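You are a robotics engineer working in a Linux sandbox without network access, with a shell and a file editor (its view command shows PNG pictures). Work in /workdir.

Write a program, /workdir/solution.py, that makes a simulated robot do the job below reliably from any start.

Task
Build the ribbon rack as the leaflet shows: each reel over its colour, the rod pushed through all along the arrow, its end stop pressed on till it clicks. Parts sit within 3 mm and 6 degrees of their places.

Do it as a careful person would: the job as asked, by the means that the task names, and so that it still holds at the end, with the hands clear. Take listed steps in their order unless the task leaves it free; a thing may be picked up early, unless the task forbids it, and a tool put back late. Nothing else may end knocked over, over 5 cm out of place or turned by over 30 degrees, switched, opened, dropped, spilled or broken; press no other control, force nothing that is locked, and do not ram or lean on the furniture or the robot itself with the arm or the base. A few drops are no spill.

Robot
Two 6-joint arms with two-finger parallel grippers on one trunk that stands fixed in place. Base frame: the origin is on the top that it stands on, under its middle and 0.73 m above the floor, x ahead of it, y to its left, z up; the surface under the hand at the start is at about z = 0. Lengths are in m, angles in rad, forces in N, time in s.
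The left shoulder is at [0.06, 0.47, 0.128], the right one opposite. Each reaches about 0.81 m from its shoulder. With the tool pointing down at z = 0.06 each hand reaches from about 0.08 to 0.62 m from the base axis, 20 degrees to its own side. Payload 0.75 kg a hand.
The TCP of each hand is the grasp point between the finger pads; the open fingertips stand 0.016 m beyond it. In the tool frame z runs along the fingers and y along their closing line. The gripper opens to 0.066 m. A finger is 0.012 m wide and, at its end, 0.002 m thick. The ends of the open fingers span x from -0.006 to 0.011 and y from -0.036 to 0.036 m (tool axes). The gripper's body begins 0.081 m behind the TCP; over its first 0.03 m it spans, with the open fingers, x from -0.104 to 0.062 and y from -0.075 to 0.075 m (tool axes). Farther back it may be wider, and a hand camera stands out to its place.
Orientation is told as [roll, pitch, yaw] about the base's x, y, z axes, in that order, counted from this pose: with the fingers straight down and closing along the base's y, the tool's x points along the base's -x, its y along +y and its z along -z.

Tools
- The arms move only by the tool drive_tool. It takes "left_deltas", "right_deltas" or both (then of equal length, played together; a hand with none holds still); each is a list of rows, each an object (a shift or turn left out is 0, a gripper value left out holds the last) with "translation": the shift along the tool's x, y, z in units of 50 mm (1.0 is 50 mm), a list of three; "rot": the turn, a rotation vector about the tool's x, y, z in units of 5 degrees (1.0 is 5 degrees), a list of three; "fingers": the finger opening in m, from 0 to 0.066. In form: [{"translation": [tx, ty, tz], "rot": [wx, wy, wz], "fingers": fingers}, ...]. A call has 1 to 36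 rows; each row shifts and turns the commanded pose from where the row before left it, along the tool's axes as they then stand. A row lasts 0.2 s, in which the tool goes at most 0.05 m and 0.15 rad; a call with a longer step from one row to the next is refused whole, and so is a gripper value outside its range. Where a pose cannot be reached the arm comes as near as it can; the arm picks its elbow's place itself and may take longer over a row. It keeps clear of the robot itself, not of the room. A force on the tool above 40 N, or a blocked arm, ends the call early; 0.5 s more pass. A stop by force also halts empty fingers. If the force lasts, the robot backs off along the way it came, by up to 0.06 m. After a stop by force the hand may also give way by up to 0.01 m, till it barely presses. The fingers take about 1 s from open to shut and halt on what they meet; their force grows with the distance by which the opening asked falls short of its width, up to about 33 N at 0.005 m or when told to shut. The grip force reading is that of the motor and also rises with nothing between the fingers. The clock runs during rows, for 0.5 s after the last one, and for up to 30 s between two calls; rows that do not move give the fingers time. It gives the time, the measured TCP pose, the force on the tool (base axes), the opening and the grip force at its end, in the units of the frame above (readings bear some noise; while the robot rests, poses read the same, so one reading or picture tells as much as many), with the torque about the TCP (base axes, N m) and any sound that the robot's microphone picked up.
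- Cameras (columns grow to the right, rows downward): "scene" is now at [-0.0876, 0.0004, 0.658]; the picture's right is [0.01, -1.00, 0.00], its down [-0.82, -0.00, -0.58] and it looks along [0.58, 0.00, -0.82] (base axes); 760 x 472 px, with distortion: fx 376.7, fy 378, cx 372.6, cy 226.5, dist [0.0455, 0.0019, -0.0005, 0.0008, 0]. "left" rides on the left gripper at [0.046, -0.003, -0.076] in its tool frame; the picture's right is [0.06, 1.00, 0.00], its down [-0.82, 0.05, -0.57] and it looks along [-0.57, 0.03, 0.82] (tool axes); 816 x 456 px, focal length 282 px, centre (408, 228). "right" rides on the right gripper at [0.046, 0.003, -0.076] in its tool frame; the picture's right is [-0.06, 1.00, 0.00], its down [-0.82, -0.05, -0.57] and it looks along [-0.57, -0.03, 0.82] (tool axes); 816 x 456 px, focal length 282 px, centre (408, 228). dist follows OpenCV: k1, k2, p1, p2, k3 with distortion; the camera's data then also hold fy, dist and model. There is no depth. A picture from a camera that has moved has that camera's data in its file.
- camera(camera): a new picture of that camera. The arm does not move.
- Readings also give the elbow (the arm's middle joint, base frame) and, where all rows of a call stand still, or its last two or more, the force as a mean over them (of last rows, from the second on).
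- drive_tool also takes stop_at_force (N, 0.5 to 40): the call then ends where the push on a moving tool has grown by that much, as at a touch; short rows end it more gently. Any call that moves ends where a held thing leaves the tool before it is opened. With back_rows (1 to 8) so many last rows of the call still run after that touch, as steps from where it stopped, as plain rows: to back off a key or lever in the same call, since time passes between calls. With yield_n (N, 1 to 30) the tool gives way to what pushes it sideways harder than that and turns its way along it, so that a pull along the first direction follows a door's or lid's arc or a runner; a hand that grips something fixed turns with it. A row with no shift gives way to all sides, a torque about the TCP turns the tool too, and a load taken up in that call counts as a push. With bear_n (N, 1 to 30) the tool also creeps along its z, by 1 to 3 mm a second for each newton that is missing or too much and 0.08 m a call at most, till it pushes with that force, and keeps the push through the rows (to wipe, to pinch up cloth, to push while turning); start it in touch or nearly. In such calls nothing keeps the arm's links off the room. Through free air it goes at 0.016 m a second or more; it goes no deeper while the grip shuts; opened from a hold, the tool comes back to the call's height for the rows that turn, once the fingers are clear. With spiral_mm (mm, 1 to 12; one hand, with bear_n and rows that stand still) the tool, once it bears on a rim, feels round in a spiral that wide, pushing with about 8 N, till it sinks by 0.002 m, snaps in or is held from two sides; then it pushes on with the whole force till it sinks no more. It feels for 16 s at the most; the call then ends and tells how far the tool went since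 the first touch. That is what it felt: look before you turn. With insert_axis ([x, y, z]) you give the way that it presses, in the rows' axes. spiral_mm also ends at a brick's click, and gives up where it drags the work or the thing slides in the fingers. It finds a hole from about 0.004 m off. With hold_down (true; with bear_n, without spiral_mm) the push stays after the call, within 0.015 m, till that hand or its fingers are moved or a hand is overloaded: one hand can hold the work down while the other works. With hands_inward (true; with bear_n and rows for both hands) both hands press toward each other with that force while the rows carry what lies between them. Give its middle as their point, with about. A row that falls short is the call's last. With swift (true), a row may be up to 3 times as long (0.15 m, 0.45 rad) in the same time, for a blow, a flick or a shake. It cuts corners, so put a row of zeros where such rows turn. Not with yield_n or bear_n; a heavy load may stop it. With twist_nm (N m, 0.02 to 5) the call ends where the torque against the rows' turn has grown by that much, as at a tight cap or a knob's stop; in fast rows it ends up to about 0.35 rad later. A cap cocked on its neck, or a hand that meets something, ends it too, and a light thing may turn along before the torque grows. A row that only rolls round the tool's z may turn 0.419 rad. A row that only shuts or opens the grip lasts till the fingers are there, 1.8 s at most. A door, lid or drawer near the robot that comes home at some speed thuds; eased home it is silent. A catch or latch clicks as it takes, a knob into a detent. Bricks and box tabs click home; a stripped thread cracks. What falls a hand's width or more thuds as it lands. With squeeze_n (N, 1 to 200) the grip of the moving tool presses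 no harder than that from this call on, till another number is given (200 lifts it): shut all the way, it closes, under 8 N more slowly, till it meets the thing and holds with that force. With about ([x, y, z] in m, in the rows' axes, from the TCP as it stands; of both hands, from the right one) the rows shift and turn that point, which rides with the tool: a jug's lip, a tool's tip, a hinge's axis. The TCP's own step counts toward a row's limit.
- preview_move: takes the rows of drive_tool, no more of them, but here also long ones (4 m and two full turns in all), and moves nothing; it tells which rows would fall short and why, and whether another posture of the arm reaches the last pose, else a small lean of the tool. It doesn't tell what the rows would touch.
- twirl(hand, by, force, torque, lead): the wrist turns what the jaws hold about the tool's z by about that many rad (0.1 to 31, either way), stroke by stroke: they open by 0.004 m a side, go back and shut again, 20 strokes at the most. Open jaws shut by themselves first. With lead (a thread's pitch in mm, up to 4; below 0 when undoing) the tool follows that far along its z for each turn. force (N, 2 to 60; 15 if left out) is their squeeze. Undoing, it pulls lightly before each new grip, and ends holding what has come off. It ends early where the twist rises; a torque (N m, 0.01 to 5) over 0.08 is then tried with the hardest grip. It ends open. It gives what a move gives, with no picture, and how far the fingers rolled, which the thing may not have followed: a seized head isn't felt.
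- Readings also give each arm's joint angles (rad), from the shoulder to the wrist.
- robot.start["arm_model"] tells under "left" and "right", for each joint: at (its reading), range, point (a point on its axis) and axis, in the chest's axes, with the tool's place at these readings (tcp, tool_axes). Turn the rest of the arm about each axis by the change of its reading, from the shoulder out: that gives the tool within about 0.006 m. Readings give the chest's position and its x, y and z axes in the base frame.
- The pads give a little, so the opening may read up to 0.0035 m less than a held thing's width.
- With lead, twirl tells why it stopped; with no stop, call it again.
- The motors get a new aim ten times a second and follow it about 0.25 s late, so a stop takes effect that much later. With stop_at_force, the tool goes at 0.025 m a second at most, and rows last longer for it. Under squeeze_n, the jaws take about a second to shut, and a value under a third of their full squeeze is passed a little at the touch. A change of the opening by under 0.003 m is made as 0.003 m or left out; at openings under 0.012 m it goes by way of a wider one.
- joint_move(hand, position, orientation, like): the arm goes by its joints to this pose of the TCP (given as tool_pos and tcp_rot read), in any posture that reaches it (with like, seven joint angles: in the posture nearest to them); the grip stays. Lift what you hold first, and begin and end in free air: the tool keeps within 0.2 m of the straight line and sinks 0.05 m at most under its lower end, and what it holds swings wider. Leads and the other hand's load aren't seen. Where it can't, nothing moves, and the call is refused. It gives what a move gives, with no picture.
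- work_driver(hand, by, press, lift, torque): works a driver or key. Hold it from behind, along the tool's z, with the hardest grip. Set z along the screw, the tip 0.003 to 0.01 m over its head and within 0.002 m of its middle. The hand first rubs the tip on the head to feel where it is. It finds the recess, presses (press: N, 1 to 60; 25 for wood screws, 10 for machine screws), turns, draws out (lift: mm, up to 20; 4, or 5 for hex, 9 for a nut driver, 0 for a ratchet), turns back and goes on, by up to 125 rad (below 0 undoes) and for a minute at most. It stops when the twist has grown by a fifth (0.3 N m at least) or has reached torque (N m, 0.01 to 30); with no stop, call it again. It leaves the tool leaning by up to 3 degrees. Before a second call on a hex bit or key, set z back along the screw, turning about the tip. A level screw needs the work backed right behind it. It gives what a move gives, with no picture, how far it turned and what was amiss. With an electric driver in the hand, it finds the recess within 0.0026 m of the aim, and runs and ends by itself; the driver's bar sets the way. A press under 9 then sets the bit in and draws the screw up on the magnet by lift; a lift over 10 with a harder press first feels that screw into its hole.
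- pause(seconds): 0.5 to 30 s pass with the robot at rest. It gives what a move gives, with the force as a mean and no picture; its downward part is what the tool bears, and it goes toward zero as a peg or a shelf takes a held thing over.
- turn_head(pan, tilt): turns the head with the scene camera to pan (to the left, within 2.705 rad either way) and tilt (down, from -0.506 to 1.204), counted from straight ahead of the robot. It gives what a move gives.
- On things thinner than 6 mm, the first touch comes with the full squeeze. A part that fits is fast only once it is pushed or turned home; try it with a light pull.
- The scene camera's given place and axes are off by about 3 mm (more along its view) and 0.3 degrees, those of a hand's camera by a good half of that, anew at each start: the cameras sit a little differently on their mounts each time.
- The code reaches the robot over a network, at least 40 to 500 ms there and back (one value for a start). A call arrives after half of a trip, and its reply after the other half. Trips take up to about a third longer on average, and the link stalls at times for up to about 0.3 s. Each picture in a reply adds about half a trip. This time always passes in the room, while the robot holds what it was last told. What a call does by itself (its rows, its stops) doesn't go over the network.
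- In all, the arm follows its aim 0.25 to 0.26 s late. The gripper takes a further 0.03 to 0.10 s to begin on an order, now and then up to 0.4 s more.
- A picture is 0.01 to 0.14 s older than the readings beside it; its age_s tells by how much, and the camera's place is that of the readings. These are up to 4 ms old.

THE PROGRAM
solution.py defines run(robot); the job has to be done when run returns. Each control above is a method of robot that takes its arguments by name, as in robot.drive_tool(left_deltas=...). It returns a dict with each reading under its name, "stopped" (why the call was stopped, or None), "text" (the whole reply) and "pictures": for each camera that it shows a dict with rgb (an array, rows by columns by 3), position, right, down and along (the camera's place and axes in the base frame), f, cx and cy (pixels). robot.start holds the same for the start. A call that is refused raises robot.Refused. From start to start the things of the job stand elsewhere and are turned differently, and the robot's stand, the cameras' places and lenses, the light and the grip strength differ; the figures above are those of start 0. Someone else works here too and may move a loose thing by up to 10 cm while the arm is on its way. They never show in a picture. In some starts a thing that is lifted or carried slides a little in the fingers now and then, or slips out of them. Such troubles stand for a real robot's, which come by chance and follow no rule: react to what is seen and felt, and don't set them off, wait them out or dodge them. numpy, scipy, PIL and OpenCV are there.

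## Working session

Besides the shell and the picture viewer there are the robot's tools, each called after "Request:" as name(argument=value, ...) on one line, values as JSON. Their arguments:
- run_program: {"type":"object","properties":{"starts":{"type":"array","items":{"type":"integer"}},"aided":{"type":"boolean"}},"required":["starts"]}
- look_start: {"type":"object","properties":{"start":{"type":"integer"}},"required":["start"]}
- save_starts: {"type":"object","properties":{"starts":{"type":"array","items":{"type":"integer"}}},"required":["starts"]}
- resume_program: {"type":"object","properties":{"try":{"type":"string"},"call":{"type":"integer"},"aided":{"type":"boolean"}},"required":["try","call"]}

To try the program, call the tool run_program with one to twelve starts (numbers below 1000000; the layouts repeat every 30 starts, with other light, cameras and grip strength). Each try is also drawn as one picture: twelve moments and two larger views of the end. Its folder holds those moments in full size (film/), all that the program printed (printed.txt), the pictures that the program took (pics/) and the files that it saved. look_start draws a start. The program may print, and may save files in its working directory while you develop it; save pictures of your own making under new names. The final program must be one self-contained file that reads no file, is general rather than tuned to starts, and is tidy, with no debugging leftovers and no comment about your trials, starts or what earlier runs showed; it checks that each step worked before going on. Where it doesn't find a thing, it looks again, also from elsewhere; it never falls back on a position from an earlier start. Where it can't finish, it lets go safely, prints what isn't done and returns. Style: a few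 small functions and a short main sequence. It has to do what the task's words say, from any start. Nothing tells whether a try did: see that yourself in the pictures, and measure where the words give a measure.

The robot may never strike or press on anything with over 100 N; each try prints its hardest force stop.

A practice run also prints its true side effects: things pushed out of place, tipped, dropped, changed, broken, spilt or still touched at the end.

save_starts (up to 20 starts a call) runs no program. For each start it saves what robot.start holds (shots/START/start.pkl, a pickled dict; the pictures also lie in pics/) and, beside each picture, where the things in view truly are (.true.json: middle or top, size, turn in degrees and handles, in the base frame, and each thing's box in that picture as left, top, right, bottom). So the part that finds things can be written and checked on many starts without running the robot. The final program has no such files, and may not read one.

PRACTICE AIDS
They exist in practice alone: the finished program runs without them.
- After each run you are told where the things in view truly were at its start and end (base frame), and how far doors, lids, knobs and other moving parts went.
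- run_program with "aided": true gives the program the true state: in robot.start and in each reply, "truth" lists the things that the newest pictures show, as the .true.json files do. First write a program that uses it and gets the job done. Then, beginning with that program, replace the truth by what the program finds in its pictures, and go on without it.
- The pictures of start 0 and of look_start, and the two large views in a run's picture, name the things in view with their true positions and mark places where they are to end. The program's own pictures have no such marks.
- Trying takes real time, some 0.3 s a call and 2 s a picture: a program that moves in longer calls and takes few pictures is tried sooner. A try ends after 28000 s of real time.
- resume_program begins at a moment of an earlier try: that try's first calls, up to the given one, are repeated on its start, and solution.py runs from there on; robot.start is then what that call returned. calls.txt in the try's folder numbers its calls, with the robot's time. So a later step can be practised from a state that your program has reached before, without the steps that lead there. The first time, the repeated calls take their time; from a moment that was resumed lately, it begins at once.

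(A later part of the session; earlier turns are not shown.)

```bash
cd /workdir; cat src/75_rod* src/78_bar* src/90_main*
```

```text
# ---------------------------------------------------------------- rod and end stop

HEAD, GRIP, TIP, THREAD, HALFWAY = -116, -50, 125.5, 229, 150
ROUND, SHAFT = 21.6, 9.8
ROLLS = 0, -15, 15, -30, 30, -42, 42
STOP_SLIP = 1, 0.2, 1, 0.01, 1, 0.5


def by_ends(hands, base):
    """The hand on the side of the arrow, and the other."""
    return sorted(hands, key=lambda hand: -hand.sign * base.pose[1, 0])


def rod_seat(base):
    return base.pose @ step(2.8, ROW, AXLE - 0.8) @ turn(z=180)


def threaded(base, depth, tip=0, head=6):
    """The rod with its tip so deep behind the first divider's face, and its two ends so much too high (mm)."""
    return rod_seat(base) @ step(TIP + depth - THREAD, 0, tip) @ turn(y=np.degrees((head - tip) / 240)) @ step(-TIP)


def tips_below(pitch, depth):
    """A leaning grip whose lowest fingertip corner reaches so far (mm) below the part's axis."""
    angle = np.radians(pitch)
    return lean(pitch) @ step(-2, 0, (depth - 6 * abs(np.sin(angle))) / np.cos(angle) - 15.7)


def round_ways(pose, seat, grip, pitches, depths, rolls=ROLLS, seat_rolls=(0,), width=ROUND):
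    """Grips across a round part that lies along x; the hand may lean aside by any of the rolls to take it and to put it."""
    return [Way(abs(pitch - pitches[0]) / 8 + (abs(a) + abs(b)) / 10 + (depths[0] - depth) / 2,
                turn(x=b) @ grip @ tips_below(pitch, depth), width, pose @ turn(x=a - b), seat)
            for pitch in pitches for depth in depths for a in rolls for b in seat_rolls]


def threading_ways(hand, base, *choices):
    """Grips on the rod's shaft, dearer where they leave the hand little room at either end of its stroke."""
    ways = round_ways(hand.world.rod.pose, threaded(base, 0), step(GRIP), *choices, (0, -15, 15), SHAFT)
    rooms = [min(hand.margin(threaded(base, depth) @ way.grip) for depth in (-60, HALFWAY)) for way in ways]
    return [way._replace(cost=way.cost + max(10 - room, 0)) for way, room in zip(ways, rooms)]


def watch_rack(hand, base):
    """Takes a hand to where it sees the arrow's end of the rack from the robot's side."""
    side = -np.sign(base.pose[0, 1])
    poses = [base.pose @ step(x, ROW + 100 * side, 100) @ turn(z=-side * yaw) @ lean(pitch)
             for x, yaw in ((20, 30), (-20, 26), (-60, 22)) for pitch in (45, 35)]
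    hand.grip(66)
    hand.fly(max(poses, key=lambda pose: min(hand.margin(hand.raised(pose)), hand.margin(pose), 10)))
    hand.sight(base, FIRST_LOOK)


def look_along(hand, base):
    """Between the fingers the camera sees the rod and the first divider. Returns how far (mm) that corrects the tip's place."""
    before = apply(hand.load.pose, (TIP * MM, 0, 0))
    view = hand.sight(base, (4, 8, 6, 1, 1.5, 1.5))
    seen = hand.measure(view, hand.load, (1.5, 0.2, 2.5, 0.01, 3, 0.2))
    shot(hand, view, 'along')  # dev
    keep(hand, view, 'along%d' % CALLS[0])  # dev
    note(' ALONG', between(rod_seat(base), hand.load.pose @ step(TIP)), (apply(inv(base.pose), hand.load.pose[:3, 3]) * 1000).round(1), CALLS[0])  # dev
    if not seen:
        raise Lost('the rod is not seen between the fingers')
    return norm((apply(hand.load.pose, (TIP * MM, 0, 0)) - before) @ base.pose[:3, 1:3]) / MM


def aim_rod(hand, base):
    """Holds the tip below the first hole, so that both show, till two looks agree. Then lines it up."""
    aside, depth = 0, -35
    for _ in range(8):
        hand.move(hand.carrying(threaded(base, depth, -8) @ step(y=aside)), pace=0.008)
        try:
            if look_along(hand, base) < 2.5 and depth > -20:
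                start, onward = (hand.carrying(threaded(base, depth, 1)) for depth in (-9, 0))
                return hand.settle(start, onward, (3, 1, 1, 9, 0.6, 0.6), hand.hold @ step(TIP))
            aside, depth = 0, -14
        except Lost:
            aside, depth = -12 if aside > 0 else 12, -35
    raise Lost('the first hole is not found')


def rod_depth(base, rod):
    return THREAD + between(rod_seat(base), rod.pose)[0] / MM


def push_rod(hand, base, depth, low):
    """Pushes the rod on, its tip aimed so low (mm). It ran freely if it kept up and the other hand saw the rack stay."""
    hand.feel(hand.carrying(threaded(base, depth, -low, 6 - depth / 57)), pace=0.003)
    before = base.pose
    hand.mate.measure(hand.mate.picture(), base, (7, 2, 0.01, 0.01, 0.01, 1))
    note(' PUSH', float(depth), between(before, base.pose), between(rod_seat(base), hand.load.pose), hand.force)  # dev
    return between(before, base.pose)[0] > -1.7 * MM and rod_depth(base, hand.load) > depth - 15


def enter_rod(hand, base):
    for attempt in range(3):
        aim_rod(hand, base)
        if all(push_rod(hand, base, depth, low) for depth, low in ((4, -0.5), (12, 1), (20, 3))) and look_along(hand, base) < 9:
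            return
        hand.feel(hand.carrying(threaded(base, -30)), pace=0.004)
    raise Trouble('the rod does not find the first hole')


def drive_rod(hand, base, end):
    """Pushes the rod on till it is so deep, or home. Where it catches, it is drawn back and led in lower."""
    rod = hand.load
    for low in range(5, 10):
        depth, free = rod_depth(base, rod), True
        while free and depth < end:
            depth = min(depth + (18 if depth < THREAD - 25 else 5), end)
            free = push_rod(hand, base, depth, low)
        if free or rod_depth(base, rod) > THREAD - 8:
            hand.feel(hand.carrying(threaded(base, rod_depth(base, rod), 0, 0)))
            return
        push_rod(hand, base, rod_depth(base, rod) - 15, low)
    raise Trouble('the rod does not go through')


def pass_rod(giver, base, rod):
    """Fetches the rod and holds it out over the rack, where the other hand takes it."""
    taker, side = giver.mate, -np.sign(base.pose[0, 1])
    shown = base.pose @ step(30, 60 * side, 135) @ turn(z=180)
    ways = round_ways(rod.pose, shown, step(38) @ turn(z=180), (45,), (10, 7, 4), width=SHAFT)
    make_way(giver)
    pick(giver, rod, ways, 25)
    giver.fly(giver.carrying(shown))
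    giver.sight(base, FIRST_LOOK)
    giver.move(giver.carrying(shown), pace=0.008)
    rod.on, rod.loose = base, True
    ways = threading_ways(taker, base, (33, 28, 40), (12,), (0, -15, 15))
    try:
        grasp(taker, rod, best_way(taker, rod, ways), 25, slack=(1, 5, 3, 0.01, 0.01, 2), gap=18)
    finally:
        rod.on = None
    giver.load = None
    giver.grip(30)
    giver.move(backed(giver.pose, 20), shift(*-0.06 * giver.pose[:3, 2]) @ backed(giver.pose, 20), pace=0.008)
    giver.park()


def thread_rod(hands, kit):
    """Holds the rod by its shaft, where it cannot sag in the fingers, and leads it in till the dividers bear it."""
    (hand, mate), base, rod = by_ends(hands, kit.base), kit.base, kit.rod
    if hand.load is not rod and (mate.load is rod or rod.pose[1, 3] * hand.sign < -0.05):
        pass_rod(mate, base, rod)
    make_way(hand)
    pick(hand, rod, threading_ways(hand, base, (28, 18, 38), (12, 8, 4), ROLLS), 25)
    hand.fly(hand.carrying(threaded(base, -45, 20, 20)))
    watch_rack(mate, base)
    try:
        enter_rod(hand, base)
        drive_rod(hand, base, HALFWAY)
    except Trouble:
        if rod_depth(base, rod) > -10 and hand.holds():
            hand.feel(hand.carrying(threaded(base, -45)), pace=0.004)
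        raise
    depth = rod_depth(base, rod)
    let_go(hand, base, 24)
    rod.pose = threaded(base, depth, 0, 0)
    for part in (rod, *kit.reels):
        part.loose = True


def hold_head(hand, base, rod):
    ways = round_ways(rod.pose, rod_seat(base), step(HEAD - 1), (30, 20, 40), (10,), (0,))
    grasp(hand, rod, best_way(hand, rod, ways), 25, slack=(4, 0.5, 0.5, 0.01, 0.1, 0.2))
    rod.loose = True


def push_rod_home(hands, kit):
    (hand, mate), base, rod = by_ends(hands, kit.base), kit.base, kit.rod
    watch_rack(mate, base)
    hold_head(hand, base, rod)
    try:
        drive_rod(hand, base, THREAD + 22)
    finally:
        depth = min(rod_depth(base, rod), THREAD)
        let_go(hand, base, 34)
        rod.pose = threaded(base, depth, 0, 0)
    mate.park()


def lay_in_groove(hand, base, stop):
    """Lays the end stop where either hand can take it."""
    seats = [base.pose @ step(x, GROOVE, DECK + 10.7) @ turn(z=180) for x in (0, 30, -30, 60)]
    seat = max(seats, key=lambda seat: min(h.margin(seat @ lean(20 * -h.sign)) for h in (hand, hand.mate)))
    pick(hand, stop, round_ways(stop.pose, seat, step(), (10, 0, 20, -10, 30), (5.5,), (0,), (0, -15, 15)), 20)
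    approach(hand, base, step(z=12) @ seat, STOP_SLIP)
    if not insert(hand, base, step(z=12) @ seat, lambda: lower(hand, seat, 0), (3, 1, 3, 9, 2, 2), STOP_SLIP):
        raise Trouble('the end stop does not come to lie in the groove')
    let_go(hand, base, 28)
    stop.pose, stop.loose = seat, True


def stop_seat(base):
    return rod_seat(base) @ step(120.5)


def press_together(hands, relaxed, force):
    """The first hand pushes with this force and the second against it. Tells whether something clicked."""
    rows = {}
    for hand, q, sign in zip(hands, relaxed, (1, -1)):
        aims = [hand.forward(a) for a in np.linspace(hand.inverse(hand.aim), q + hand.strain(sign * force), 5)[1:]]
        rows[hand.side + '_deltas'], hand.aim = hand.rows(aims) + [{}], aims[-1]
    reply = hands[0].robot.drive_tool(**rows)
    for hand in hands:
        hand.take(reply)
        hand.aim, hand.goal = hand.reading if reply['stopped'] else hand.aim, hand.reading
    note(' PRESS', norm(force), reply.get('heard'), reply['stopped'], hands[0].force, hands[1].force)  # dev
    return bool(reply.get('heard'))


def press_stop(hand, base, stop):
    """Leads the stop onto the tip and presses, harder and harder, against the hand at the head till it clicks."""
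    hands, seat = (hand, hand.mate), stop_seat(base)
    approach(hand, base, seat @ step(45, 0, 5), STOP_SLIP)
    for attempt in range(4):
        hand.move(hand.carrying(seat @ step(32, 0, 12)), pace=0.008)
        view = hand.sight(base)
        hand.measure(view, stop, STOP_SLIP)
        shot(hand, view, 'before')  # dev
        hand.settle(hand.carrying(seat @ step(22)), hand.carrying(seat), (3, 1, 1, 9, 1.5, 1.5), hand.hold)
        hand.feel(hand.carrying(seat @ step(6)))
        relaxed = [h.inverse(h.aim) for h in hands]
        for force in (6, 11, 16, 20, 24, 28, 33):
            clicked = press_together(hands, relaxed, -force * seat[:3, 0])
            note('   at', between(seat, stop.pose))  # dev
            if clicked or between(seat, stop.pose)[0] > 9 * MM:
                break
        press_together(hands, relaxed, np.zeros(3))
        if clicked:
            return
        hand.feel(hand.carrying(seat @ step(30)), pace=0.004)
    raise Trouble('the end stop does not click')


def set_stop(hands, kit):
    """One hand holds the rod's head while the other presses the end stop on; the first brings it over, if need be."""
    (mate, hand), base, rod, stop = by_ends(hands, kit.base), kit.base, kit.rod, kit.stop
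    if mate.load is stop or (stop.on is not base and hand.load is not stop and stop.pose[1, 3] * hand.sign < -0.05):
        lay_in_groove(mate, base, stop)
    make_way(hand)
    seat, depth = stop_seat(base), 8 if stop.on is base else 5.5
    pick(hand, stop, round_ways(stop.pose, seat, turn(z=180), (30, 20, 40), (depth,), (0, 15, -15)), 20)
    hand.fly(hand.carrying(seat @ step(70, 0, 60)))
    hold_head(mate, base, rod)
    mate.load, rod.on = None, base
    press_stop(hand, base, stop)
    let_go(hand, base, 34)
    stop.pose, stop.loose = seat, True
    withdraw(mate)


# ---------------------------------------------------------------- guide bar and scale

def bar_seat(base):
    return base.pose @ step(0, PEGS[0][1], DECK + 4)


def bar_ways(pose, seat):
    """Grips near the middle, where the bar cannot swing down between the pads."""
    return [Way(abs(pitch - 5) / 8 + abs(x - 15) / 6, step(x) @ tips_below(pitch, -2), 14, pose @ a, seat @ b)
            for x in (15, -15, -40) for pitch in range(-15, 46, 10) for a in FLIPS for b in FLIPS]


def move_bar(hand, bar, base, seat):
    def enter():
        return (lower(hand, seat, 9) and lower(hand, seat, 1) or hand.spiral()) and height(bar, seat) < 9
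    seat = pick(hand, bar, bar_ways(bar.pose, seat), 20).put_as
    rest(hand, base, on_deck(base, seat, 0, GROOVE), 0)
    if not insert(hand, base, step(z=25) @ seat, enter, (0.8, 0.6, 2, 2, 0.6, 0.2), (0.01, 0.3, 0.01, 0.3, 1.5, 0.5), tries=3):
        raise Trouble('the guide bar does not go onto the pegs')
    let_go(hand, base, 22)
    check_from_aside(hand, bar, seat, 1, (0.5, 0.5, 5, 0.3, 2, 0.3))


def scale_seat(base):
    return base.pose @ step(0, GROOVE, DECK - 12)


def scale_ways(pose, seat):
    """In its holder the scale shows its numbers to the robot; in the groove they have to face the rack's front."""
    back = seat[:3, 1] if norm(pose[:3, 3] - seat[:3, 3]) < 0.03 else (1, 0, 0)
    pose = max((pose @ flip for flip in FLIPS), key=lambda pose: pose[:3, 1] @ back)
    return [Way(abs(pitch - 5) / 12 + abs(x) / 6, step(x, 0, 30) @ tips_below(pitch, 15), 3, pose @ a, seat @ a)
            for x in (0, -25, 25, -50, 50, -85) for pitch in range(-25, 46, 10) for a in FLIPS]


def slide_home(hand, seat):
    """With one end in the groove, slides the scale along till the other end drops in."""
    way = -np.sign(between(seat, hand.load.pose)[0])
    return any(lower(hand, seat @ step(way * x), 0) for x in (0, 3, 6, 9, 3, -3, -6, -9))


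def move_scale(hand, scale, base, seat):
    def enter():
        return (lower(hand, seat, 6.5) or hand.spiral()) and height(scale, seat) < 9.5 and slide_home(hand, seat)
    seat = pick(hand, scale, scale_ways(scale.pose, seat), 25, gap=14).put_as
    rest(hand, base, on_deck(base, seat, 0, GROOVE + 5.5), 0)
    if not insert(hand, base, step(z=21) @ seat, enter, (1, 0.5, 2, 1, 0.6, 0.2), (0.01, 0.3, 0.01, 0.5, 0.01, 0.5), tries=3):
        raise Trouble('the scale does not go into the groove')
    let_go(hand, base, 12)
    check_from_aside(hand, scale, seat, 1, (2, 0.3, 5, 1, 2.5, 0.3))


def set_bar(hands, kit):
    deliver(hands, kit.bar, kit.base, bar_seat(kit.base), [], bar_ways, move_bar)


def set_scale(hands, kit):
    deliver(hands, kit.scale, kit.base, scale_seat(kit.base), [], scale_ways, move_scale)


# ---------------------------------------------------------------- the job

GLANCES = (0, 0), (0.3, 0.08), (-0.3, 0.08), (0, -0.15)
TRIES = 5


def survey(robot, kit, supports, near):
    """Finds these supports with the things on them, turning the head to look again where one is missed."""
    pan, tilt = robot.start['head pan, tilt']
    for glance, (aside, down) in enumerate(GLANCES):
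        if glance:
            robot.turn_head(pan=pan + aside, tilt=tilt + down)
        view = Overview(robot.camera(camera='scene')['pictures']['scene'])
        supports = [support for support in supports if not kit.locate(view, support, near)]
        overview(view, kit)  # dev
        if not supports:
            return
    raise Trouble(f'the {supports[0].name} is not found')


def get_ready(robot, kit):
    hands = [Hand(robot, side, kit) for side in ('left', 'right')]
    hands[0].mate, hands[1].mate = hands[::-1]
    for hand in hands:
        hand.jump(hand.home)
        hand.calibrate()
    return hands


def recover(robot, hands, kit):
    """Takes the hands out of the way and looks anew where the things are."""
    for hand in sorted(hands, key=lambda hand: bool(hand.load)):
        withdraw(hand)
        if not hand.load:
            hand.jump(hand.home)
    free, before = [b for b in kit.parts if all(b is not hand.load for hand in hands)], kit.base.pose
    wanted = [kit.base, *(b if b.missing else b.on for b in free)]
    survey(robot, kit, list(dict.fromkeys(wanted)), 0.15)
    for hand in hands:
        if hand.load:
            hand.way = hand.way._replace(put_as=kit.base.pose @ inv(before) @ hand.way.put_as)


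def steps(kit):
    """The leaflet's steps, each as its name, its function and what that needs besides the hands and the kit."""
    slots, cradles = from_the_right(kit.base, SLOTS), from_the_right(kit.base, CRADLES.values())
    dividers, reels = sorted(kit.dividers, key=lambda b: b.pose[1, 3]), {CRADLES[b.name]: b for b in kit.reels}
    return [*((f'divider {i + 1}', set_divider, dividers[i], x) for i, x in enumerate(slots)),
            *((reels[x].name, set_reel, reels[x], x, cradles[i + 1:]) for i, x in enumerate(cradles)),
            ('threading the rod', thread_rod), ('pushing the rod home', push_rod_home), ('end stop', set_stop),
            ('guide bar', set_bar), ('scale', set_scale)]


def persist(robot, hands, kit, name, task, *needs):
    save(name, kit, hands)  # dev
    for attempt in range(TRIES):
        try:
            if attempt:
                save(f'{name} trouble{attempt}', kit, hands)  # dev
                recover(robot, hands, kit)
            return task(hands, kit, *needs)
        except (Trouble, robot.Refused) as trouble:
            print(f'{name}: {trouble}')
            note('TROUBLE', name, trouble)  # dev
    raise Trouble(f'gave up after {TRIES} attempts')


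def put_down(hand):
    """Lays the load on the barest spot of the table within the hand's reach."""
    load, others = hand.load, [b for b in hand.world if b is not hand.load]
    points = apply(load.pose, np.linspace(0, load.shape.corners[::5], 5).reshape(-1, 3))
    moves = [shift(*np.r_[(x, y * hand.sign) - load.pose[:2, 3], -points[:, 2].min()]) for x in np.arange(0.1, 0.6, 0.05) for y in np.arange(0.1, 0.5, 0.05)]
    best = max(moves, key=lambda move: min(hand.margin(move @ hand.pose) * 2 * MM,
                                           *(b.distance(apply(move, points)) for b in others))) @ hand.pose
    hand.fly(step(z=25) @ best)
    hand.sink(best)
    let_go(hand, load, hand.way.width + 12)


def finish(robot, hands):
    for hand in hands:
        try:
            withdraw(hand)
            if hand.load:
                put_down(hand)
                hand.park()
        except (Trouble, robot.Refused) as trouble:
            print(f'The {hand.side} hand could not be taken clear: {trouble}')


def run(robot):
    robot = Counted(robot)  # dev
    kit, hands, todo = Kit(), [], [('the whole rack',)]
    try:
        hands = get_ready(robot, kit)
        survey(robot, kit, [b for b in kit if b.on is b], 1.0)
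        todo = steps(kit)
        while todo:
            persist(robot, hands, kit, *todo[0])
            del todo[0]
    except (Trouble, robot.Refused) as trouble:
        print(f"Not done: {', '.join(name for name, *_ in todo)} ({trouble}).")
    finish(robot, hands)
```

```bash
cd /workdir; cat src/00_head* src/20_models* src/36_kit*; cat tr.py tq.py
```

```text
"""Builds the ribbon rack: dividers, reels, rod, end stop, guide bar and scale.

Every thing has a small model of convex solids whose outline is fitted to the pictures.
The hands are steered by what their own cameras see of the held part and of its place.
Lengths are in metres, angles in degrees, and poses are 4 x 4 matrices.
"""
from collections import namedtuple

import cv2
import numpy as np
from scipy.optimize import linear_sum_assignment
from scipy.spatial import ConvexHull, Delaunay
from scipy.spatial.transform import Rotation

MM = 0.001


# ---------------------------------------------------------------- poses

def shift(x=0.0, y=0.0, z=0.0):
    pose = np.eye(4)
    pose[:3, 3] = x, y, z
    return pose


def turn(x=0.0, y=0.0, z=0.0):
    pose = np.eye(4)
    pose[:3, :3] = cv2.Rodrigues(np.radians([x, y, z]))[0]
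    return pose


def from_twist(twist):
    return shift(*twist[:3]) @ turn(*twist[3:])


def to_twist(pose):
    return np.r_[pose[:3, 3], Rotation.from_matrix(pose[:3, :3]).as_rotvec(degrees=True)]


def in_metres(twist):
    """A twist given in mm and degrees."""
    return np.multiply(twist, (MM, MM, MM, 1, 1, 1))


def step(x=0.0, y=0.0, z=0.0):
    """A shift given in mm."""
    return shift(x * MM, y * MM, z * MM)


def between(a, b):
    """Shift and turn from pose a to pose b, in the axes of a."""
    return to_twist(inv(a) @ b)


def apply(pose, points):
    return np.asarray(points) @ pose[:3, :3].T + pose[:3, 3]


def heading(pose):
    return np.degrees(np.arctan2(pose[1, 0], pose[0, 0]))


inv, norm = np.linalg.inv, np.linalg.norm


# ---------------------------------------------------------------- the things, in mm and RGB

TABLE, WALNUT, HOLLOW, BEECH = (123, 142, 121), (122, 86, 70), (36, 24, 18), (205, 165, 120)
WHITE, BRASS, STEEL, GREY, BLACK = (205, 198, 192), (205, 160, 60), (205, 207, 212), (130, 130, 138), (48, 48, 50)
RIBBONS = {'purple reel': (140, 85, 160), 'blue reel': (70, 100, 170), 'green reel': (75, 140, 88),
           'yellow reel': (230, 185, 60), 'red reel': (190, 58, 62)}
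UNKNOWN = (np.nan,) * 3

DECK, ROW, PITCH, GROOVE, PEGS = 22, 18, 40, -48, ((-115, -28), (115, -28))
AXLE, FRONT = DECK + 34.7, -31
SLOTS = [PITCH * (i - 2.5) for i in range(6)]
CRADLES = {colour: PITCH * (2 - i) for i, colour in enumerate(RIBBONS)}


def base_shape():
    """x runs along the base to the arrow's end, y from the scale's groove to the reels."""
    face = DECK - 1, DECK + 0.02
    solids = [box((-139.5, 139.5), (-57.8, 57.8), (DECK - 16, DECK), WALNUT), box((-102.2, 102.2), around(GROOVE, 1.85), face, HOLLOW),
              box((125.6, 138), around(ROW, 4.9), face, WHITE),
              prism(2, *face, [(125.6, ROW - 12), (125.6, ROW + 12), (110.2, ROW)], WHITE)]
    solids += [box(around(x, 6.2), around(ROW, 23.3), face, HOLLOW) for x in SLOTS]
    solids += [box(around(x, 11.9), around(ROW + side, 2.9), (DECK, DECK + 5.7), RIBBONS[colour])
               for colour, x in CRADLES.items() for side in (-19, 19)]
    for at in PEGS:
        solids += [disc(2, DECK, DECK + 4, 6.4, BRASS, at, sides=12), disc(2, DECK, DECK + 17, 2.75, BRASS, at, sides=8),
                   disc(2, DECK + 17, DECK + 20.3, 2.75, BRASS, at, upper=1.5, sides=8)]
    return Shape(solids)


def divider_shape():
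    corner = [(9 + 14 * np.cos(a), 47 + 14 * np.sin(a)) for a in np.linspace(0, np.pi / 2, 5)]
    return Shape([prism(0, -6, 6, [(-23, 0), (23, 0)] + corner + [(-y, z) for y, z in corner[::-1]], BEECH),
                  *spots(6, 5.7, (90, 68, 52), (0, 47), sides=12)])


def reel_shape(colour):
    return Shape([disc(0, -12, -10.4, 29, WHITE, sides=32), disc(0, 10.4, 12, 29, WHITE, sides=32),
                  disc(0, -11, 11, 26.8, colour, sides=32), *spots(12, 22, colour), *spots(12.02, 13, WHITE)])


def finger_shapes(colour, *sections):
    """Two tapering fingers; each section is given as (least x, greatest x, inner y, outer y, z)."""
    def piece(side, tip, root):
        ends = [[(x0, y0 * side), (x1, y0 * side), (x1, y1 * side), (x0, y1 * side)] for x0, x1, y0, y1, _ in (tip, root)]
        return prism(2, tip[4], root[4], ends[0], colour, ends[1])
    return {side: Shape([piece(side, *pair) for pair in zip(sections, sections[1:])]) for side in (-1, 1)}


BASE, DIVIDER = base_shape(), divider_shape()
REELS, ANY_REEL = {name: reel_shape(colour) for name, colour in RIBBONS.items()}, reel_shape(UNKNOWN)
ROD = Shape([disc(0, -125.5, -103.5, 10.8, BLACK), disc(0, -103.5, 118, 4.9, STEEL, sides=16),
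             disc(0, 118, 125.5, 4.9, STEEL, upper=1.8, sides=16)])
STOP = Shape([disc(0, -11, 9, 10.8, BLACK), disc(0, 9, 11, 10.8, BLACK, upper=8.5), disc(0, -11.02, -10.9, 5.2, (5, 5, 5))])
BAR = Shape([box((-125, 125), (-7, 7), (0, 10), BEECH)] + [disc(2, 9.9, 10.02, 3.5, HOLLOW, (x, 0), sides=12) for x, _ in PEGS])
SCALE = Shape([box((-101.6, 101.6), (-1.45, 1.45), (0, 30), (210, 175, 80))])
DIVIDER_TRAY = Shape([box((-130, 130), (-32.2, 32.2), (0, 12.5), GREY)])
REEL_TRAY = Shape([box((-135, 135), (-30, 30), (0, 4.5), GREY)])
ROD_TRAY = Shape([box((-125, 126), (-66, 18), (0, 4.5), (150, 148, 155))]
                 + [box(around(x, 5), around(y, 2.5), (4.5, 29.5), GREY) for x in (-75, 75) for y in (-8.5, 8.5)])
SCALE_TRAY = Shape([box((-60, 60), (-16, 16), (0, 12), GREY)])
LEAFLET = Shape([prism(0, -210, 210, [(0, 0), (4, 0), (141, 269), (137, 269)], (225, 215, 200))])
FINGERTIPS = finger_shapes(BLACK, (-1.85, 8, 0, 1.85, 15.7), (-7.9, 17, 0, 11, -20.3))
FINGER_MASKS = finger_shapes(UNKNOWN, (-3, 9.2, -0.6, 2.8, 17), (-9.5, 18.5, 1.6, 12.5, -20))
FINGER_ROOTS = finger_shapes(UNKNOWN, (-10, 19, 1.6, 13, -18), (-14, 27, 3.8, 19, -44), (-14, 32, 3.8, 24, -45), (-14, 32, 5, 24, -64))
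FINGER_POINTS = np.array([(np.interp(-z, (-15.7, 20, 45), xs), y * np.interp(-z, (-15.7, 20, 45), (1.85, 11, 19)), z)
                          for z in np.arange(15.7, -60, -5) for xs in ((-1.85, -8, -14), (3, 4, 6), (8, 17, 27)) for y in (0, 1)])


def finger_bodies(tool, opening, kinds=(FINGER_MASKS, FINGER_ROOTS)):
    return [Body('finger', shapes[side], tool @ shift(y=side * opening / 2)) for shapes in kinds for side in (-1, 1)]


class Kit(list):
    """All the things, each group laid out as it is packed, till a picture tells where it stands."""

    def __init__(self):
        def thing(name, shape, on=None, at=(0, 0, 0)):
            self.append(Body(name, shape, step(*at), on))
            return self[-1]
        super().__init__()
        self.base, self.bar = thing('base', BASE), thing('guide bar', BAR)
        tray = thing('divider tray', DIVIDER_TRAY)
        self.dividers = [thing('divider', DIVIDER, tray, (44 * (i - 2.5), 0, 6)) for i in range(6)]
        tray = thing('rod tray', ROD_TRAY)
        self.rod, self.stop = thing('rod', ROD, tray, (0, 0, 25)), thing('end stop', STOP, tray, (0, -51, 16))
        self.scale = thing('scale', SCALE, thing('scale holder', SCALE_TRAY), (0, 0, 4))
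        tray = thing('reel tray', REEL_TRAY)
        self.reels = [thing('reel', ANY_REEL, tray, (55 * (i - 2), 0, 34)) for i in range(5)]
        self.leaflet = thing('leaflet', LEAFLET, at=(2000, 0, 0))
        self.parts, self.sides = [*self.dividers, *self.reels, self.rod, self.stop, self.bar, self.scale], (-1.0, 1.0)

    def split(self, support):
        """A support with what rests on it, and all else."""
        return [b for b in self if b.on is support], [b for b in self if b.on is not support]

    def free_space(self, points):
        """How far these points keep from the leaflet and from the table's sides, where there may be walls."""
        return min(self.leaflet.distance(points), points[:, 1].min() - self.sides[0], self.sides[1] - points[:, 1].max())

    def locate(self, view, support, near=1.0):
        group, others = self.split(support)
        if support.missing:
            return self.search(view, support)
        if support is self.leaflet:
            self.sides = view.table[:, 1].min(), view.table[:, 1].max()
            support.pose = shift(self.base.pose[0, 3] + 0.13, self.base.pose[1, 3]) @ turn(z=-90)
            return fit(view, group, others, support.pose, in_metres((90, 35, 0.01, 0.01, 0.01, 8)))[0] > 0.2
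        if support is self.reels[0].on and self.reels[0].name == 'reel':
            view.find(group, others)
            self.tell_colours(view)
            near = 0.03
        return view.find(group, others, near) > FOUND

    def search(self, view, part):
        """Looks for a missing part where it was last, and all over the table, whichever side it lies on."""
        others = [b for b in self if b is not part]
        best = max(FOUND, view.resemblance([part], others) + 0.15)
        for lying in (np.eye(4), turn(x=90), turn(y=90)):
            heights = apply(lying, part.shape.corners)[:, 2]
            guess = Body(part.name, part.shape, shift(z=-heights.min()) @ lying)
            score = view.find([guess], others) if np.ptp(heights) < 0.065 else 0
            if score > best:
                best, part.pose, part.on, part.loose = score, guess.pose, part, False
        part.missing = best <= FOUND
        return not part.missing

    def tell_colours(self, view):
        costs = [[-view.resemblance([Body(name, shape, reel.pose)], [b for b in self if b is not reel])
                  for name, shape in REELS.items()] for reel in self.reels]
        note(np.round(costs, 2))  # dev
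        for reel, index in zip(self.reels, linear_sum_assignment(costs)[1]):
            reel.name, reel.shape = list(REELS.items())[index]
"""tr.py run name lo hi : truth of a part in the rack's frame (mm), printed when it changes"""
import json, sys, numpy as np
run,name,lo,hi=sys.argv[1],sys.argv[2],int(sys.argv[3]),int(sys.argv[4]); base=None; last=None
for l in open(f'/workdir/runs/{run}/truths.jsonl'):
    c,cam,t,T=json.loads(l)
    b=[x for x in T if x['name']=='rack base']
    if b: base=b[0]
    if lo<=c<=hi:
        a=np.radians(base['yaw']); out=[]
        for x in T:
            if x['name']==name:
                d=np.array(x['centre'])-base['centre']; out.append('(%.0f %.0f %.0f) yaw %.0f tilt %s z %s'%(1000*(d[0]*np.cos(a)+d[1]*np.sin(a)),1000*(-d[0]*np.sin(a)+d[1]*np.cos(a)),x['centre'][2]*1000,(x['yaw']-base['yaw']+180)%360-180,x.get('tilt'),x.get('foot_top_z')))
        s=' | '.join(out)+'  base %s'%base['centre'][:2]
        if s!=last and out: print(c,cam or '',s)
        last=s
"""tq.py run : key log lines with the truth of the held part at that call"""
import json, sys, re, numpy as np
run=sys.argv[1]; TR={}; base=None
for l in open(f'/workdir/runs/{run}/truths.jsonl'):
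    c,cam,t,T=json.loads(l); b=[x for x in T if x['name']=='rack base']
    if b: base=b[0]
    TR[c]=(base,T)
def tru(c,name):
    base,T=TR.get(c,(None,[])); 
    if not base: return ''
    a=np.radians(base['yaw']); out=[]
    for x in T:
        if name in x['name']:
            d=np.array(x['centre'])-base['centre']; out.append((np.hypot(*d[:2])-(x['centre'][2]>.0425)*x['centre'][2]*10,'   T(%.0f %.0f %.0f) yaw %.0f tilt %s'%(1000*(d[0]*np.cos(a)+d[1]*np.sin(a)),1000*(-d[0]*np.sin(a)+d[1]*np.cos(a)),x['centre'][2]*1000,(x['yaw']-base['yaw']+90)%180-90,x.get('tilt'))))
    return min(out)[1] if out else ''
name=''
for l in open(f'/workdir/runs/{run}/log.txt'):
    l=l.rstrip()
    if l.startswith('SAVED'):
        w=l.split()[1]; name={'threading':'rod','pushing':'rod','end':'stop'}.get(w,w)
        if len(sys.argv)>2 and name in sys.argv[2:]: print(l)
    if len(sys.argv)>2 and name not in sys.argv[2:]: continue
    if re.search('START|DOWN|THEN|SPIRAL|TRIAL|TROUBLE|SEATED|WAY|STOPPED|ENTRY|PUSH|ALONG|PRESS',l):
        m=re.search(r' (\d+)$',l)
        print(l[:200], tru(int(m.group(1)),name) if m else '')
```

```bash
cd /workdir; python3 tq.py 058_start64 red | head -60; python3 tr.py 058_start64 'red ribbon reel' 613 680 | head -60
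```

```text
SAVED red reel after call 613 time 1174.20
 WAY left 13.60 2.40 5.93 24 [-46.0, 21.0, 109.0, 61.0, 34.0, -94.0] [-68.0, 50.0, 57.0, 44.0, 73.0, -97.0] 
 START red reel 0 [0.0 0.2 1.5 0.3 0.0 -0.2] 640    T(-78 18 107) yaw 5 tilt 89
  DOWN 3.50 [6.7 12.1 44.0 3.0 -3.4 0.3] [-1.3 -1.4 27.8] 641    T(-71 25 99) yaw -69 tilt 94
  THEN [6.5 13.8 44.0 3.4 -2.9 0.5] 642    T(-71 25 99) yaw -69 tilt 94
 START red reel 1 [-0.0 -0.5 0.8 -0.1 -0.2 0.1] 653    T(-76 13 109) yaw -86 tilt 91
  DOWN 3.50 [5.4 13.4 40.4 3.1 -3.4 0.7] [ 0.5 -0.1 23.5] 654    T(-71 19 99) yaw -81 tilt 94
  THEN [3.9 18.3 39.4 2.6 -3.4 0.9] 655    T(-73 22 99) yaw -82 tilt 94
 START red reel 2 [0.1 -0.3 0.6 0.0 -0.4 0.1] 664    T(-76 4 114) yaw -88 tilt 91
  DOWN 3.50 [1.9 15.5 30.2 2.6 -2.1 1.0] [ 2.7 -2.9 20.5] 665    T(-74 13 99) yaw -87 tilt 93
  THEN [2.2 17.6 30.6 2.7 -2.1 1.3] 666    T(-75 13 99) yaw -87 tilt 93
 START red reel 3 [-0.4 0.8 0.2 0.1 0.1 -0.0] 675    T(-77 -2 122) yaw -89 tilt 90
  DOWN 3.50 [5.4 4.5 25.2 1.9 -2.0 -0.0] [-1.3  0.6 16.8] 676    T(-73 0 98) yaw -88 tilt 92
  THEN [4.5 6.7 24.8 2.2 -2.0 0.1] 677    T(-73 1 98) yaw -88 tilt 92
 START red reel 4 [0.1 0.1 -0.7 -0.1 -0.3 -0.0] 686    T(-77 -4 126) yaw -89 tilt 91
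  DOWN 3.50 [5.2 0.4 21.4 1.4 -1.3 -0.3] [-3.  -0.4 15.7] 687    T(-73 -4 97) yaw -90 tilt 91
  THEN [6.0 2.5 21.9 1.5 -0.8 0.3] 688    T(-72 -4 97) yaw -90 tilt 91
TROUBLE red reel the red reel does not go in 
SAVED red reel trouble1 after call 688 time 1321.40
 START red reel 0 [-0.5 -0.3 -1.6 -0.3 -0.3 -0.1] 704    T(-77 -6 127) yaw -90 tilt 90
  DOWN 3.50 [4.3 0.2 18.7 1.6 -1.2 -0.5] [-0.3 -6.3 15.6] 705    T(-73 -6 96) yaw -90 tilt 91
  THEN [3.7 1.1 18.9 2.3 -1.4 -0.4] 706    T(-73 -6 96) yaw -90 tilt 91
 START red reel 1 [-0.5 -0.1 0.7 0.1 -0.2 0.2] 717    T(-77 -5 131) yaw -90 tilt 90
  DOWN 3.50 [6.6 0.7 17.8 1.5 -1.1 -0.7] [-0.7 -6.3 16. ] 718    T(-71 -5 96) yaw -90 tilt 91
  THEN [6.1 2.3 17.9 1.9 -1.2 -0.6] 719    T(-71 -5 96) yaw -90 tilt 91
 START red reel 2 [-0.5 0.7 -0.8 -0.3 0.1 0.2] 728    T(-77 -5 130) yaw -90 tilt 90
  DOWN 3.50 [6.1 -0.4 17.0 1.2 -1.0 -0.5] [-1.3 -4.9 13. ] 729    T(-71 -6 96) yaw -90 tilt 91
  THEN [6.2 1.3 17.5 1.4 -0.8 -0.3] 730    T(-71 -6 96) yaw -90 tilt 91
 START red reel 3 [0.3 -0.4 0.5 0.0 -0.1 0.1] 737    T(-77 -6 131) yaw -90 tilt 90
  DOWN 3.50 [6.5 -0.2 17.0 1.1 -1.0 -0.5] [-1.7 -2.2 14.3] 738    T(-71 -6 96) yaw -90 tilt 91
  THEN [6.5 1.3 17.5 1.7 -0.8 -0.3] 739    T(-71 -6 95) yaw -90 tilt 91
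 START red reel 4 [-0.4 -0.5 -0.0 -0.3 0.1 -0.0] 746    T(-77 -6 131) yaw -90 tilt 90
  DOWN 3.50 [6.9 -0.5 16.9 1.2 -1.1 -0.4] [-0.9 -3.8 13.8] 747    T(-71 -7 95) yaw -90 tilt 91
  THEN [6.9 0.7 17.3 1.5 -0.9 -0.3] 748    T(-71 -7 95) yaw -90 tilt 91
TROUBLE red reel the red reel does not go in 
SAVED red reel trouble2 after call 748 time 1463.20
 START red reel 0 [0.5 -0.4 -0.8 -0.1 -0.5 0.2] 766    T(-77 -6 130) yaw -90 tilt 90
  DOWN 3.50 [7.9 0.1 17.4 1.6 -1.2 -0.6] [-1.8 -4.9 15.5] 767    T(-70 -6 95) yaw -90 tilt 91
  THEN [7.6 1.5 17.5 2.0 -1.2 -0.6] 768    T(-70 -6 95) yaw -90 tilt 91
 START red reel 1 [0.8 -0.5 -2.6 -0.1 -0.0 0.1] 775    T(-76 -6 129) yaw -90 tilt 90
  DOWN 3.50 [6.7 0.7 17.2 1.6 -1.0 -0.5] [-1.5 -2.2 13.2] 776    T(-71 -6 96) yaw -90 tilt 91
  THEN [6.4 2.0 17.8 1.9 -0.8 -0.3] 777    T(-71 -6 96) yaw -90 tilt 91
 START red reel 2 [0.4 0.0 -1.2 0.0 -0.0 0.0] 784    T(-77 -6 130) yaw -90 tilt 90
  DOWN 3.50 [5.9 -0.1 17.3 1.4 -0.9 -0.4] [-1.1 -3.7 12.9] 785    T(-73 -6 96) yaw -90 tilt 91
  THEN [5.7 1.1 17.4 1.7 -0.7 -0.3] 786    T(-72 -7 96) yaw -90 tilt 91
 START red reel 3 [0.1 -0.1 0.8 -0.0 -0.3 0.0] 793    T(-77 -6 132) yaw -90 tilt 90
  DOWN 3.50 [7.2 0.3 17.2 1.4 -1.2 -0.4] [-2.1 -4.  14.4] 794    T(-70 -6 96) yaw -90 tilt 91
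  THEN [7.2 1.6 17.6 1.6 -0.9 -0.2] 795    T(-70 -6 96) yaw -90 tilt 91
 START red reel 4 [0.3 0.6 0.8 0.1 -0.3 0.2] 804    T(-76 -5 132) yaw -90 tilt 90
  DOWN 3.50 [6.6 0.0 17.1 1.6 -1.1 -0.7] [-0.3 -4.9 13.8] 805    T(-71 -6 96) yaw -90 tilt 91
  THEN [6.3 1.5 17.5 1.9 -0.9 -0.5] 806    T(-71 -6 96) yaw -90 tilt 91
TROUBLE red reel the red reel does not go in 
SAVED red reel trouble3 after call 806 time 1598.30
 START red reel 0 [-0.1 -0.3 -3.1 -0.1 -0.1 -0.1] 828    T(-77 -6 128) yaw -90 tilt 90
  DOWN 3.50 [7.7 0.5 17.5 1.6 -1.3 -0.5] [ 0.  -6.5 16.3] 829    T(-70 -6 96) yaw -90 tilt 91
  THEN [7.4 2.1 17.7 1.8 -1.0 -0.4] 830    T(-70 -6 96) yaw -90 tilt 91
 START red reel 1 [-0.0 0.4 1.0 -0.0 -0.4 0.4] 837    T(-76 -5 132) yaw -89 tilt 90
  DOWN 3.50 [7.3 -0.0 16.8 1.5 -1.2 -0.6] [-0.7 -6.3 14.5] 838    T(-70 -6 96) yaw -90 tilt 91
  THEN [7.4 1.5 17.5 1.8 -0.9 -0.5] 839    T(-70 -6 96) yaw -90 tilt 91
 START red reel 2 [-0.0 0.5 -1.2 0.0 0.1 0.1] 846    T(-76 -5 130) yaw -90 tilt 89
613 right (-265 118 34) yaw 72 tilt 90 z [0.005, 0.063]  base [0.397, -0.058]
630  (-264 117 34) yaw -21 tilt 90 z [0.005, 0.064]  base [0.397, -0.058]
631  (-264 117 53) yaw -130 tilt 90 z [0.024, 0.082]  base [0.397, -0.058]
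632  (-262 114 138) yaw 168 tilt 91 z [0.108, 0.167]  base [0.397, -0.058]
633  (-82 15 126) yaw 27 tilt 88 z [0.096, 0.156]  base [0.397, -0.058]
635  (-79 18 115) yaw 12 tilt 89 z [0.086, 0.144]  base [0.397, -0.058]
636 left (-78 17 115) yaw 12 tilt 89 z [0.086, 0.144]  base [0.397, -0.058]
637  (-79 18 118) yaw 98 tilt 90 z [0.089, 0.147]  base [0.397, -0.058]
638  (-76 18 111) yaw 89 tilt 90 z [0.082, 0.14]  base [0.397, -0.058]
639  (-80 20 114) yaw 57 tilt 90 z [0.085, 0.143]  base [0.397, -0.058]
640  (-78 18 107) yaw 5 tilt 89 z [0.078, 0.136]  base [0.397, -0.058]
641  (-71 25 99) yaw 111 tilt 94 z [0.064, 0.134]  base [0.397, -0.058]
643  (-71 27 114) yaw 115 tilt 95 z [0.079, 0.149]  base [0.397, -0.058]
644  (-77 10 110) yaw 97 tilt 92 z [0.074, 0.146]  base [0.397, -0.058]
646  (-78 13 113) yaw 95 tilt 91 z [0.077, 0.149]  base [0.397, -0.058]
647  (-76 14 107) yaw 94 tilt 91 z [0.071, 0.142]  base [0.397, -0.058]
648  (-78 14 124) yaw 99 tilt 92 z [0.088, 0.16]  base [0.397, -0.058]
649  (-76 12 108) yaw 94 tilt 91 z [0.072, 0.144]  base [0.397, -0.058]
650  (-77 14 122) yaw 98 tilt 92 z [0.086, 0.158]  base [0.397, -0.058]
651  (-76 13 104) yaw 92 tilt 90 z [0.068, 0.139]  base [0.397, -0.058]
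652  (-76 14 123) yaw 99 tilt 92 z [0.087, 0.159]  base [0.397, -0.058]
653  (-76 13 109) yaw 94 tilt 91 z [0.073, 0.144]  base [0.397, -0.058]
654  (-71 19 99) yaw 99 tilt 94 z [0.059, 0.14]  base [0.397, -0.058]
655 left (-73 22 99) yaw 98 tilt 94 z [0.058, 0.14]  base [0.397, -0.058]
656  (-74 22 111) yaw 97 tilt 94 z [0.07, 0.152]  base [0.397, -0.058]
657  (-77 2 114) yaw 91 tilt 90 z [0.073, 0.154]  base [0.397, -0.058]
658 left (-78 1 114) yaw 91 tilt 90 z [0.073, 0.154]  base [0.397, -0.058]
659  (-77 4 123) yaw 93 tilt 91 z [0.082, 0.164]  base [0.397, -0.058]
660  (-76 4 112) yaw 92 tilt 90 z [0.071, 0.152]  base [0.397, -0.058]
661  (-77 5 122) yaw 93 tilt 91 z [0.081, 0.163]  base [0.397, -0.058]
662  (-75 5 114) yaw 92 tilt 91 z [0.074, 0.155]  base [0.397, -0.058]
663  (-76 6 124) yaw 93 tilt 91 z [0.084, 0.165]  base [0.397, -0.058]
664  (-76 4 114) yaw 92 tilt 91 z [0.073, 0.155]  base [0.397, -0.058]
665  (-74 13 99) yaw 93 tilt 93 z [0.059, 0.14]  base [0.397, -0.058]
666 left (-75 13 99) yaw 93 tilt 93 z [0.059, 0.14]  base [0.397, -0.058]
667  (-76 15 119) yaw 93 tilt 92 z [0.078, 0.159]  base [0.397, -0.058]
668  (-77 -5 123) yaw 91 tilt 91 z [0.084, 0.163]  base [0.397, -0.058]
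670  (-79 -0 129) yaw 91 tilt 91 z [0.09, 0.169]  base [0.397, -0.058]
671  (-77 -3 121) yaw 91 tilt 90 z [0.082, 0.161]  base [0.397, -0.058]
672  (-76 -1 130) yaw 91 tilt 91 z [0.09, 0.169]  base [0.397, -0.058]
673  (-76 -4 122) yaw 91 tilt 90 z [0.083, 0.162]  base [0.397, -0.058]
674  (-78 -3 131) yaw 91 tilt 91 z [0.091, 0.17]  base [0.397, -0.058]
675  (-77 -2 122) yaw 91 tilt 90 z [0.083, 0.162]  base [0.397, -0.058]
676  (-73 0 98) yaw 92 tilt 92 z [0.06, 0.137]  base [0.397, -0.058]
677 left (-73 1 98) yaw 92 tilt 92 z [0.06, 0.136]  base [0.397, -0.058]
678  (-74 4 125) yaw 92 tilt 92 z [0.087, 0.163]  base [0.397, -0.058]
679  (-77 -6 129) yaw 90 tilt 90 z [0.092, 0.165]  base [0.397, -0.058]
```

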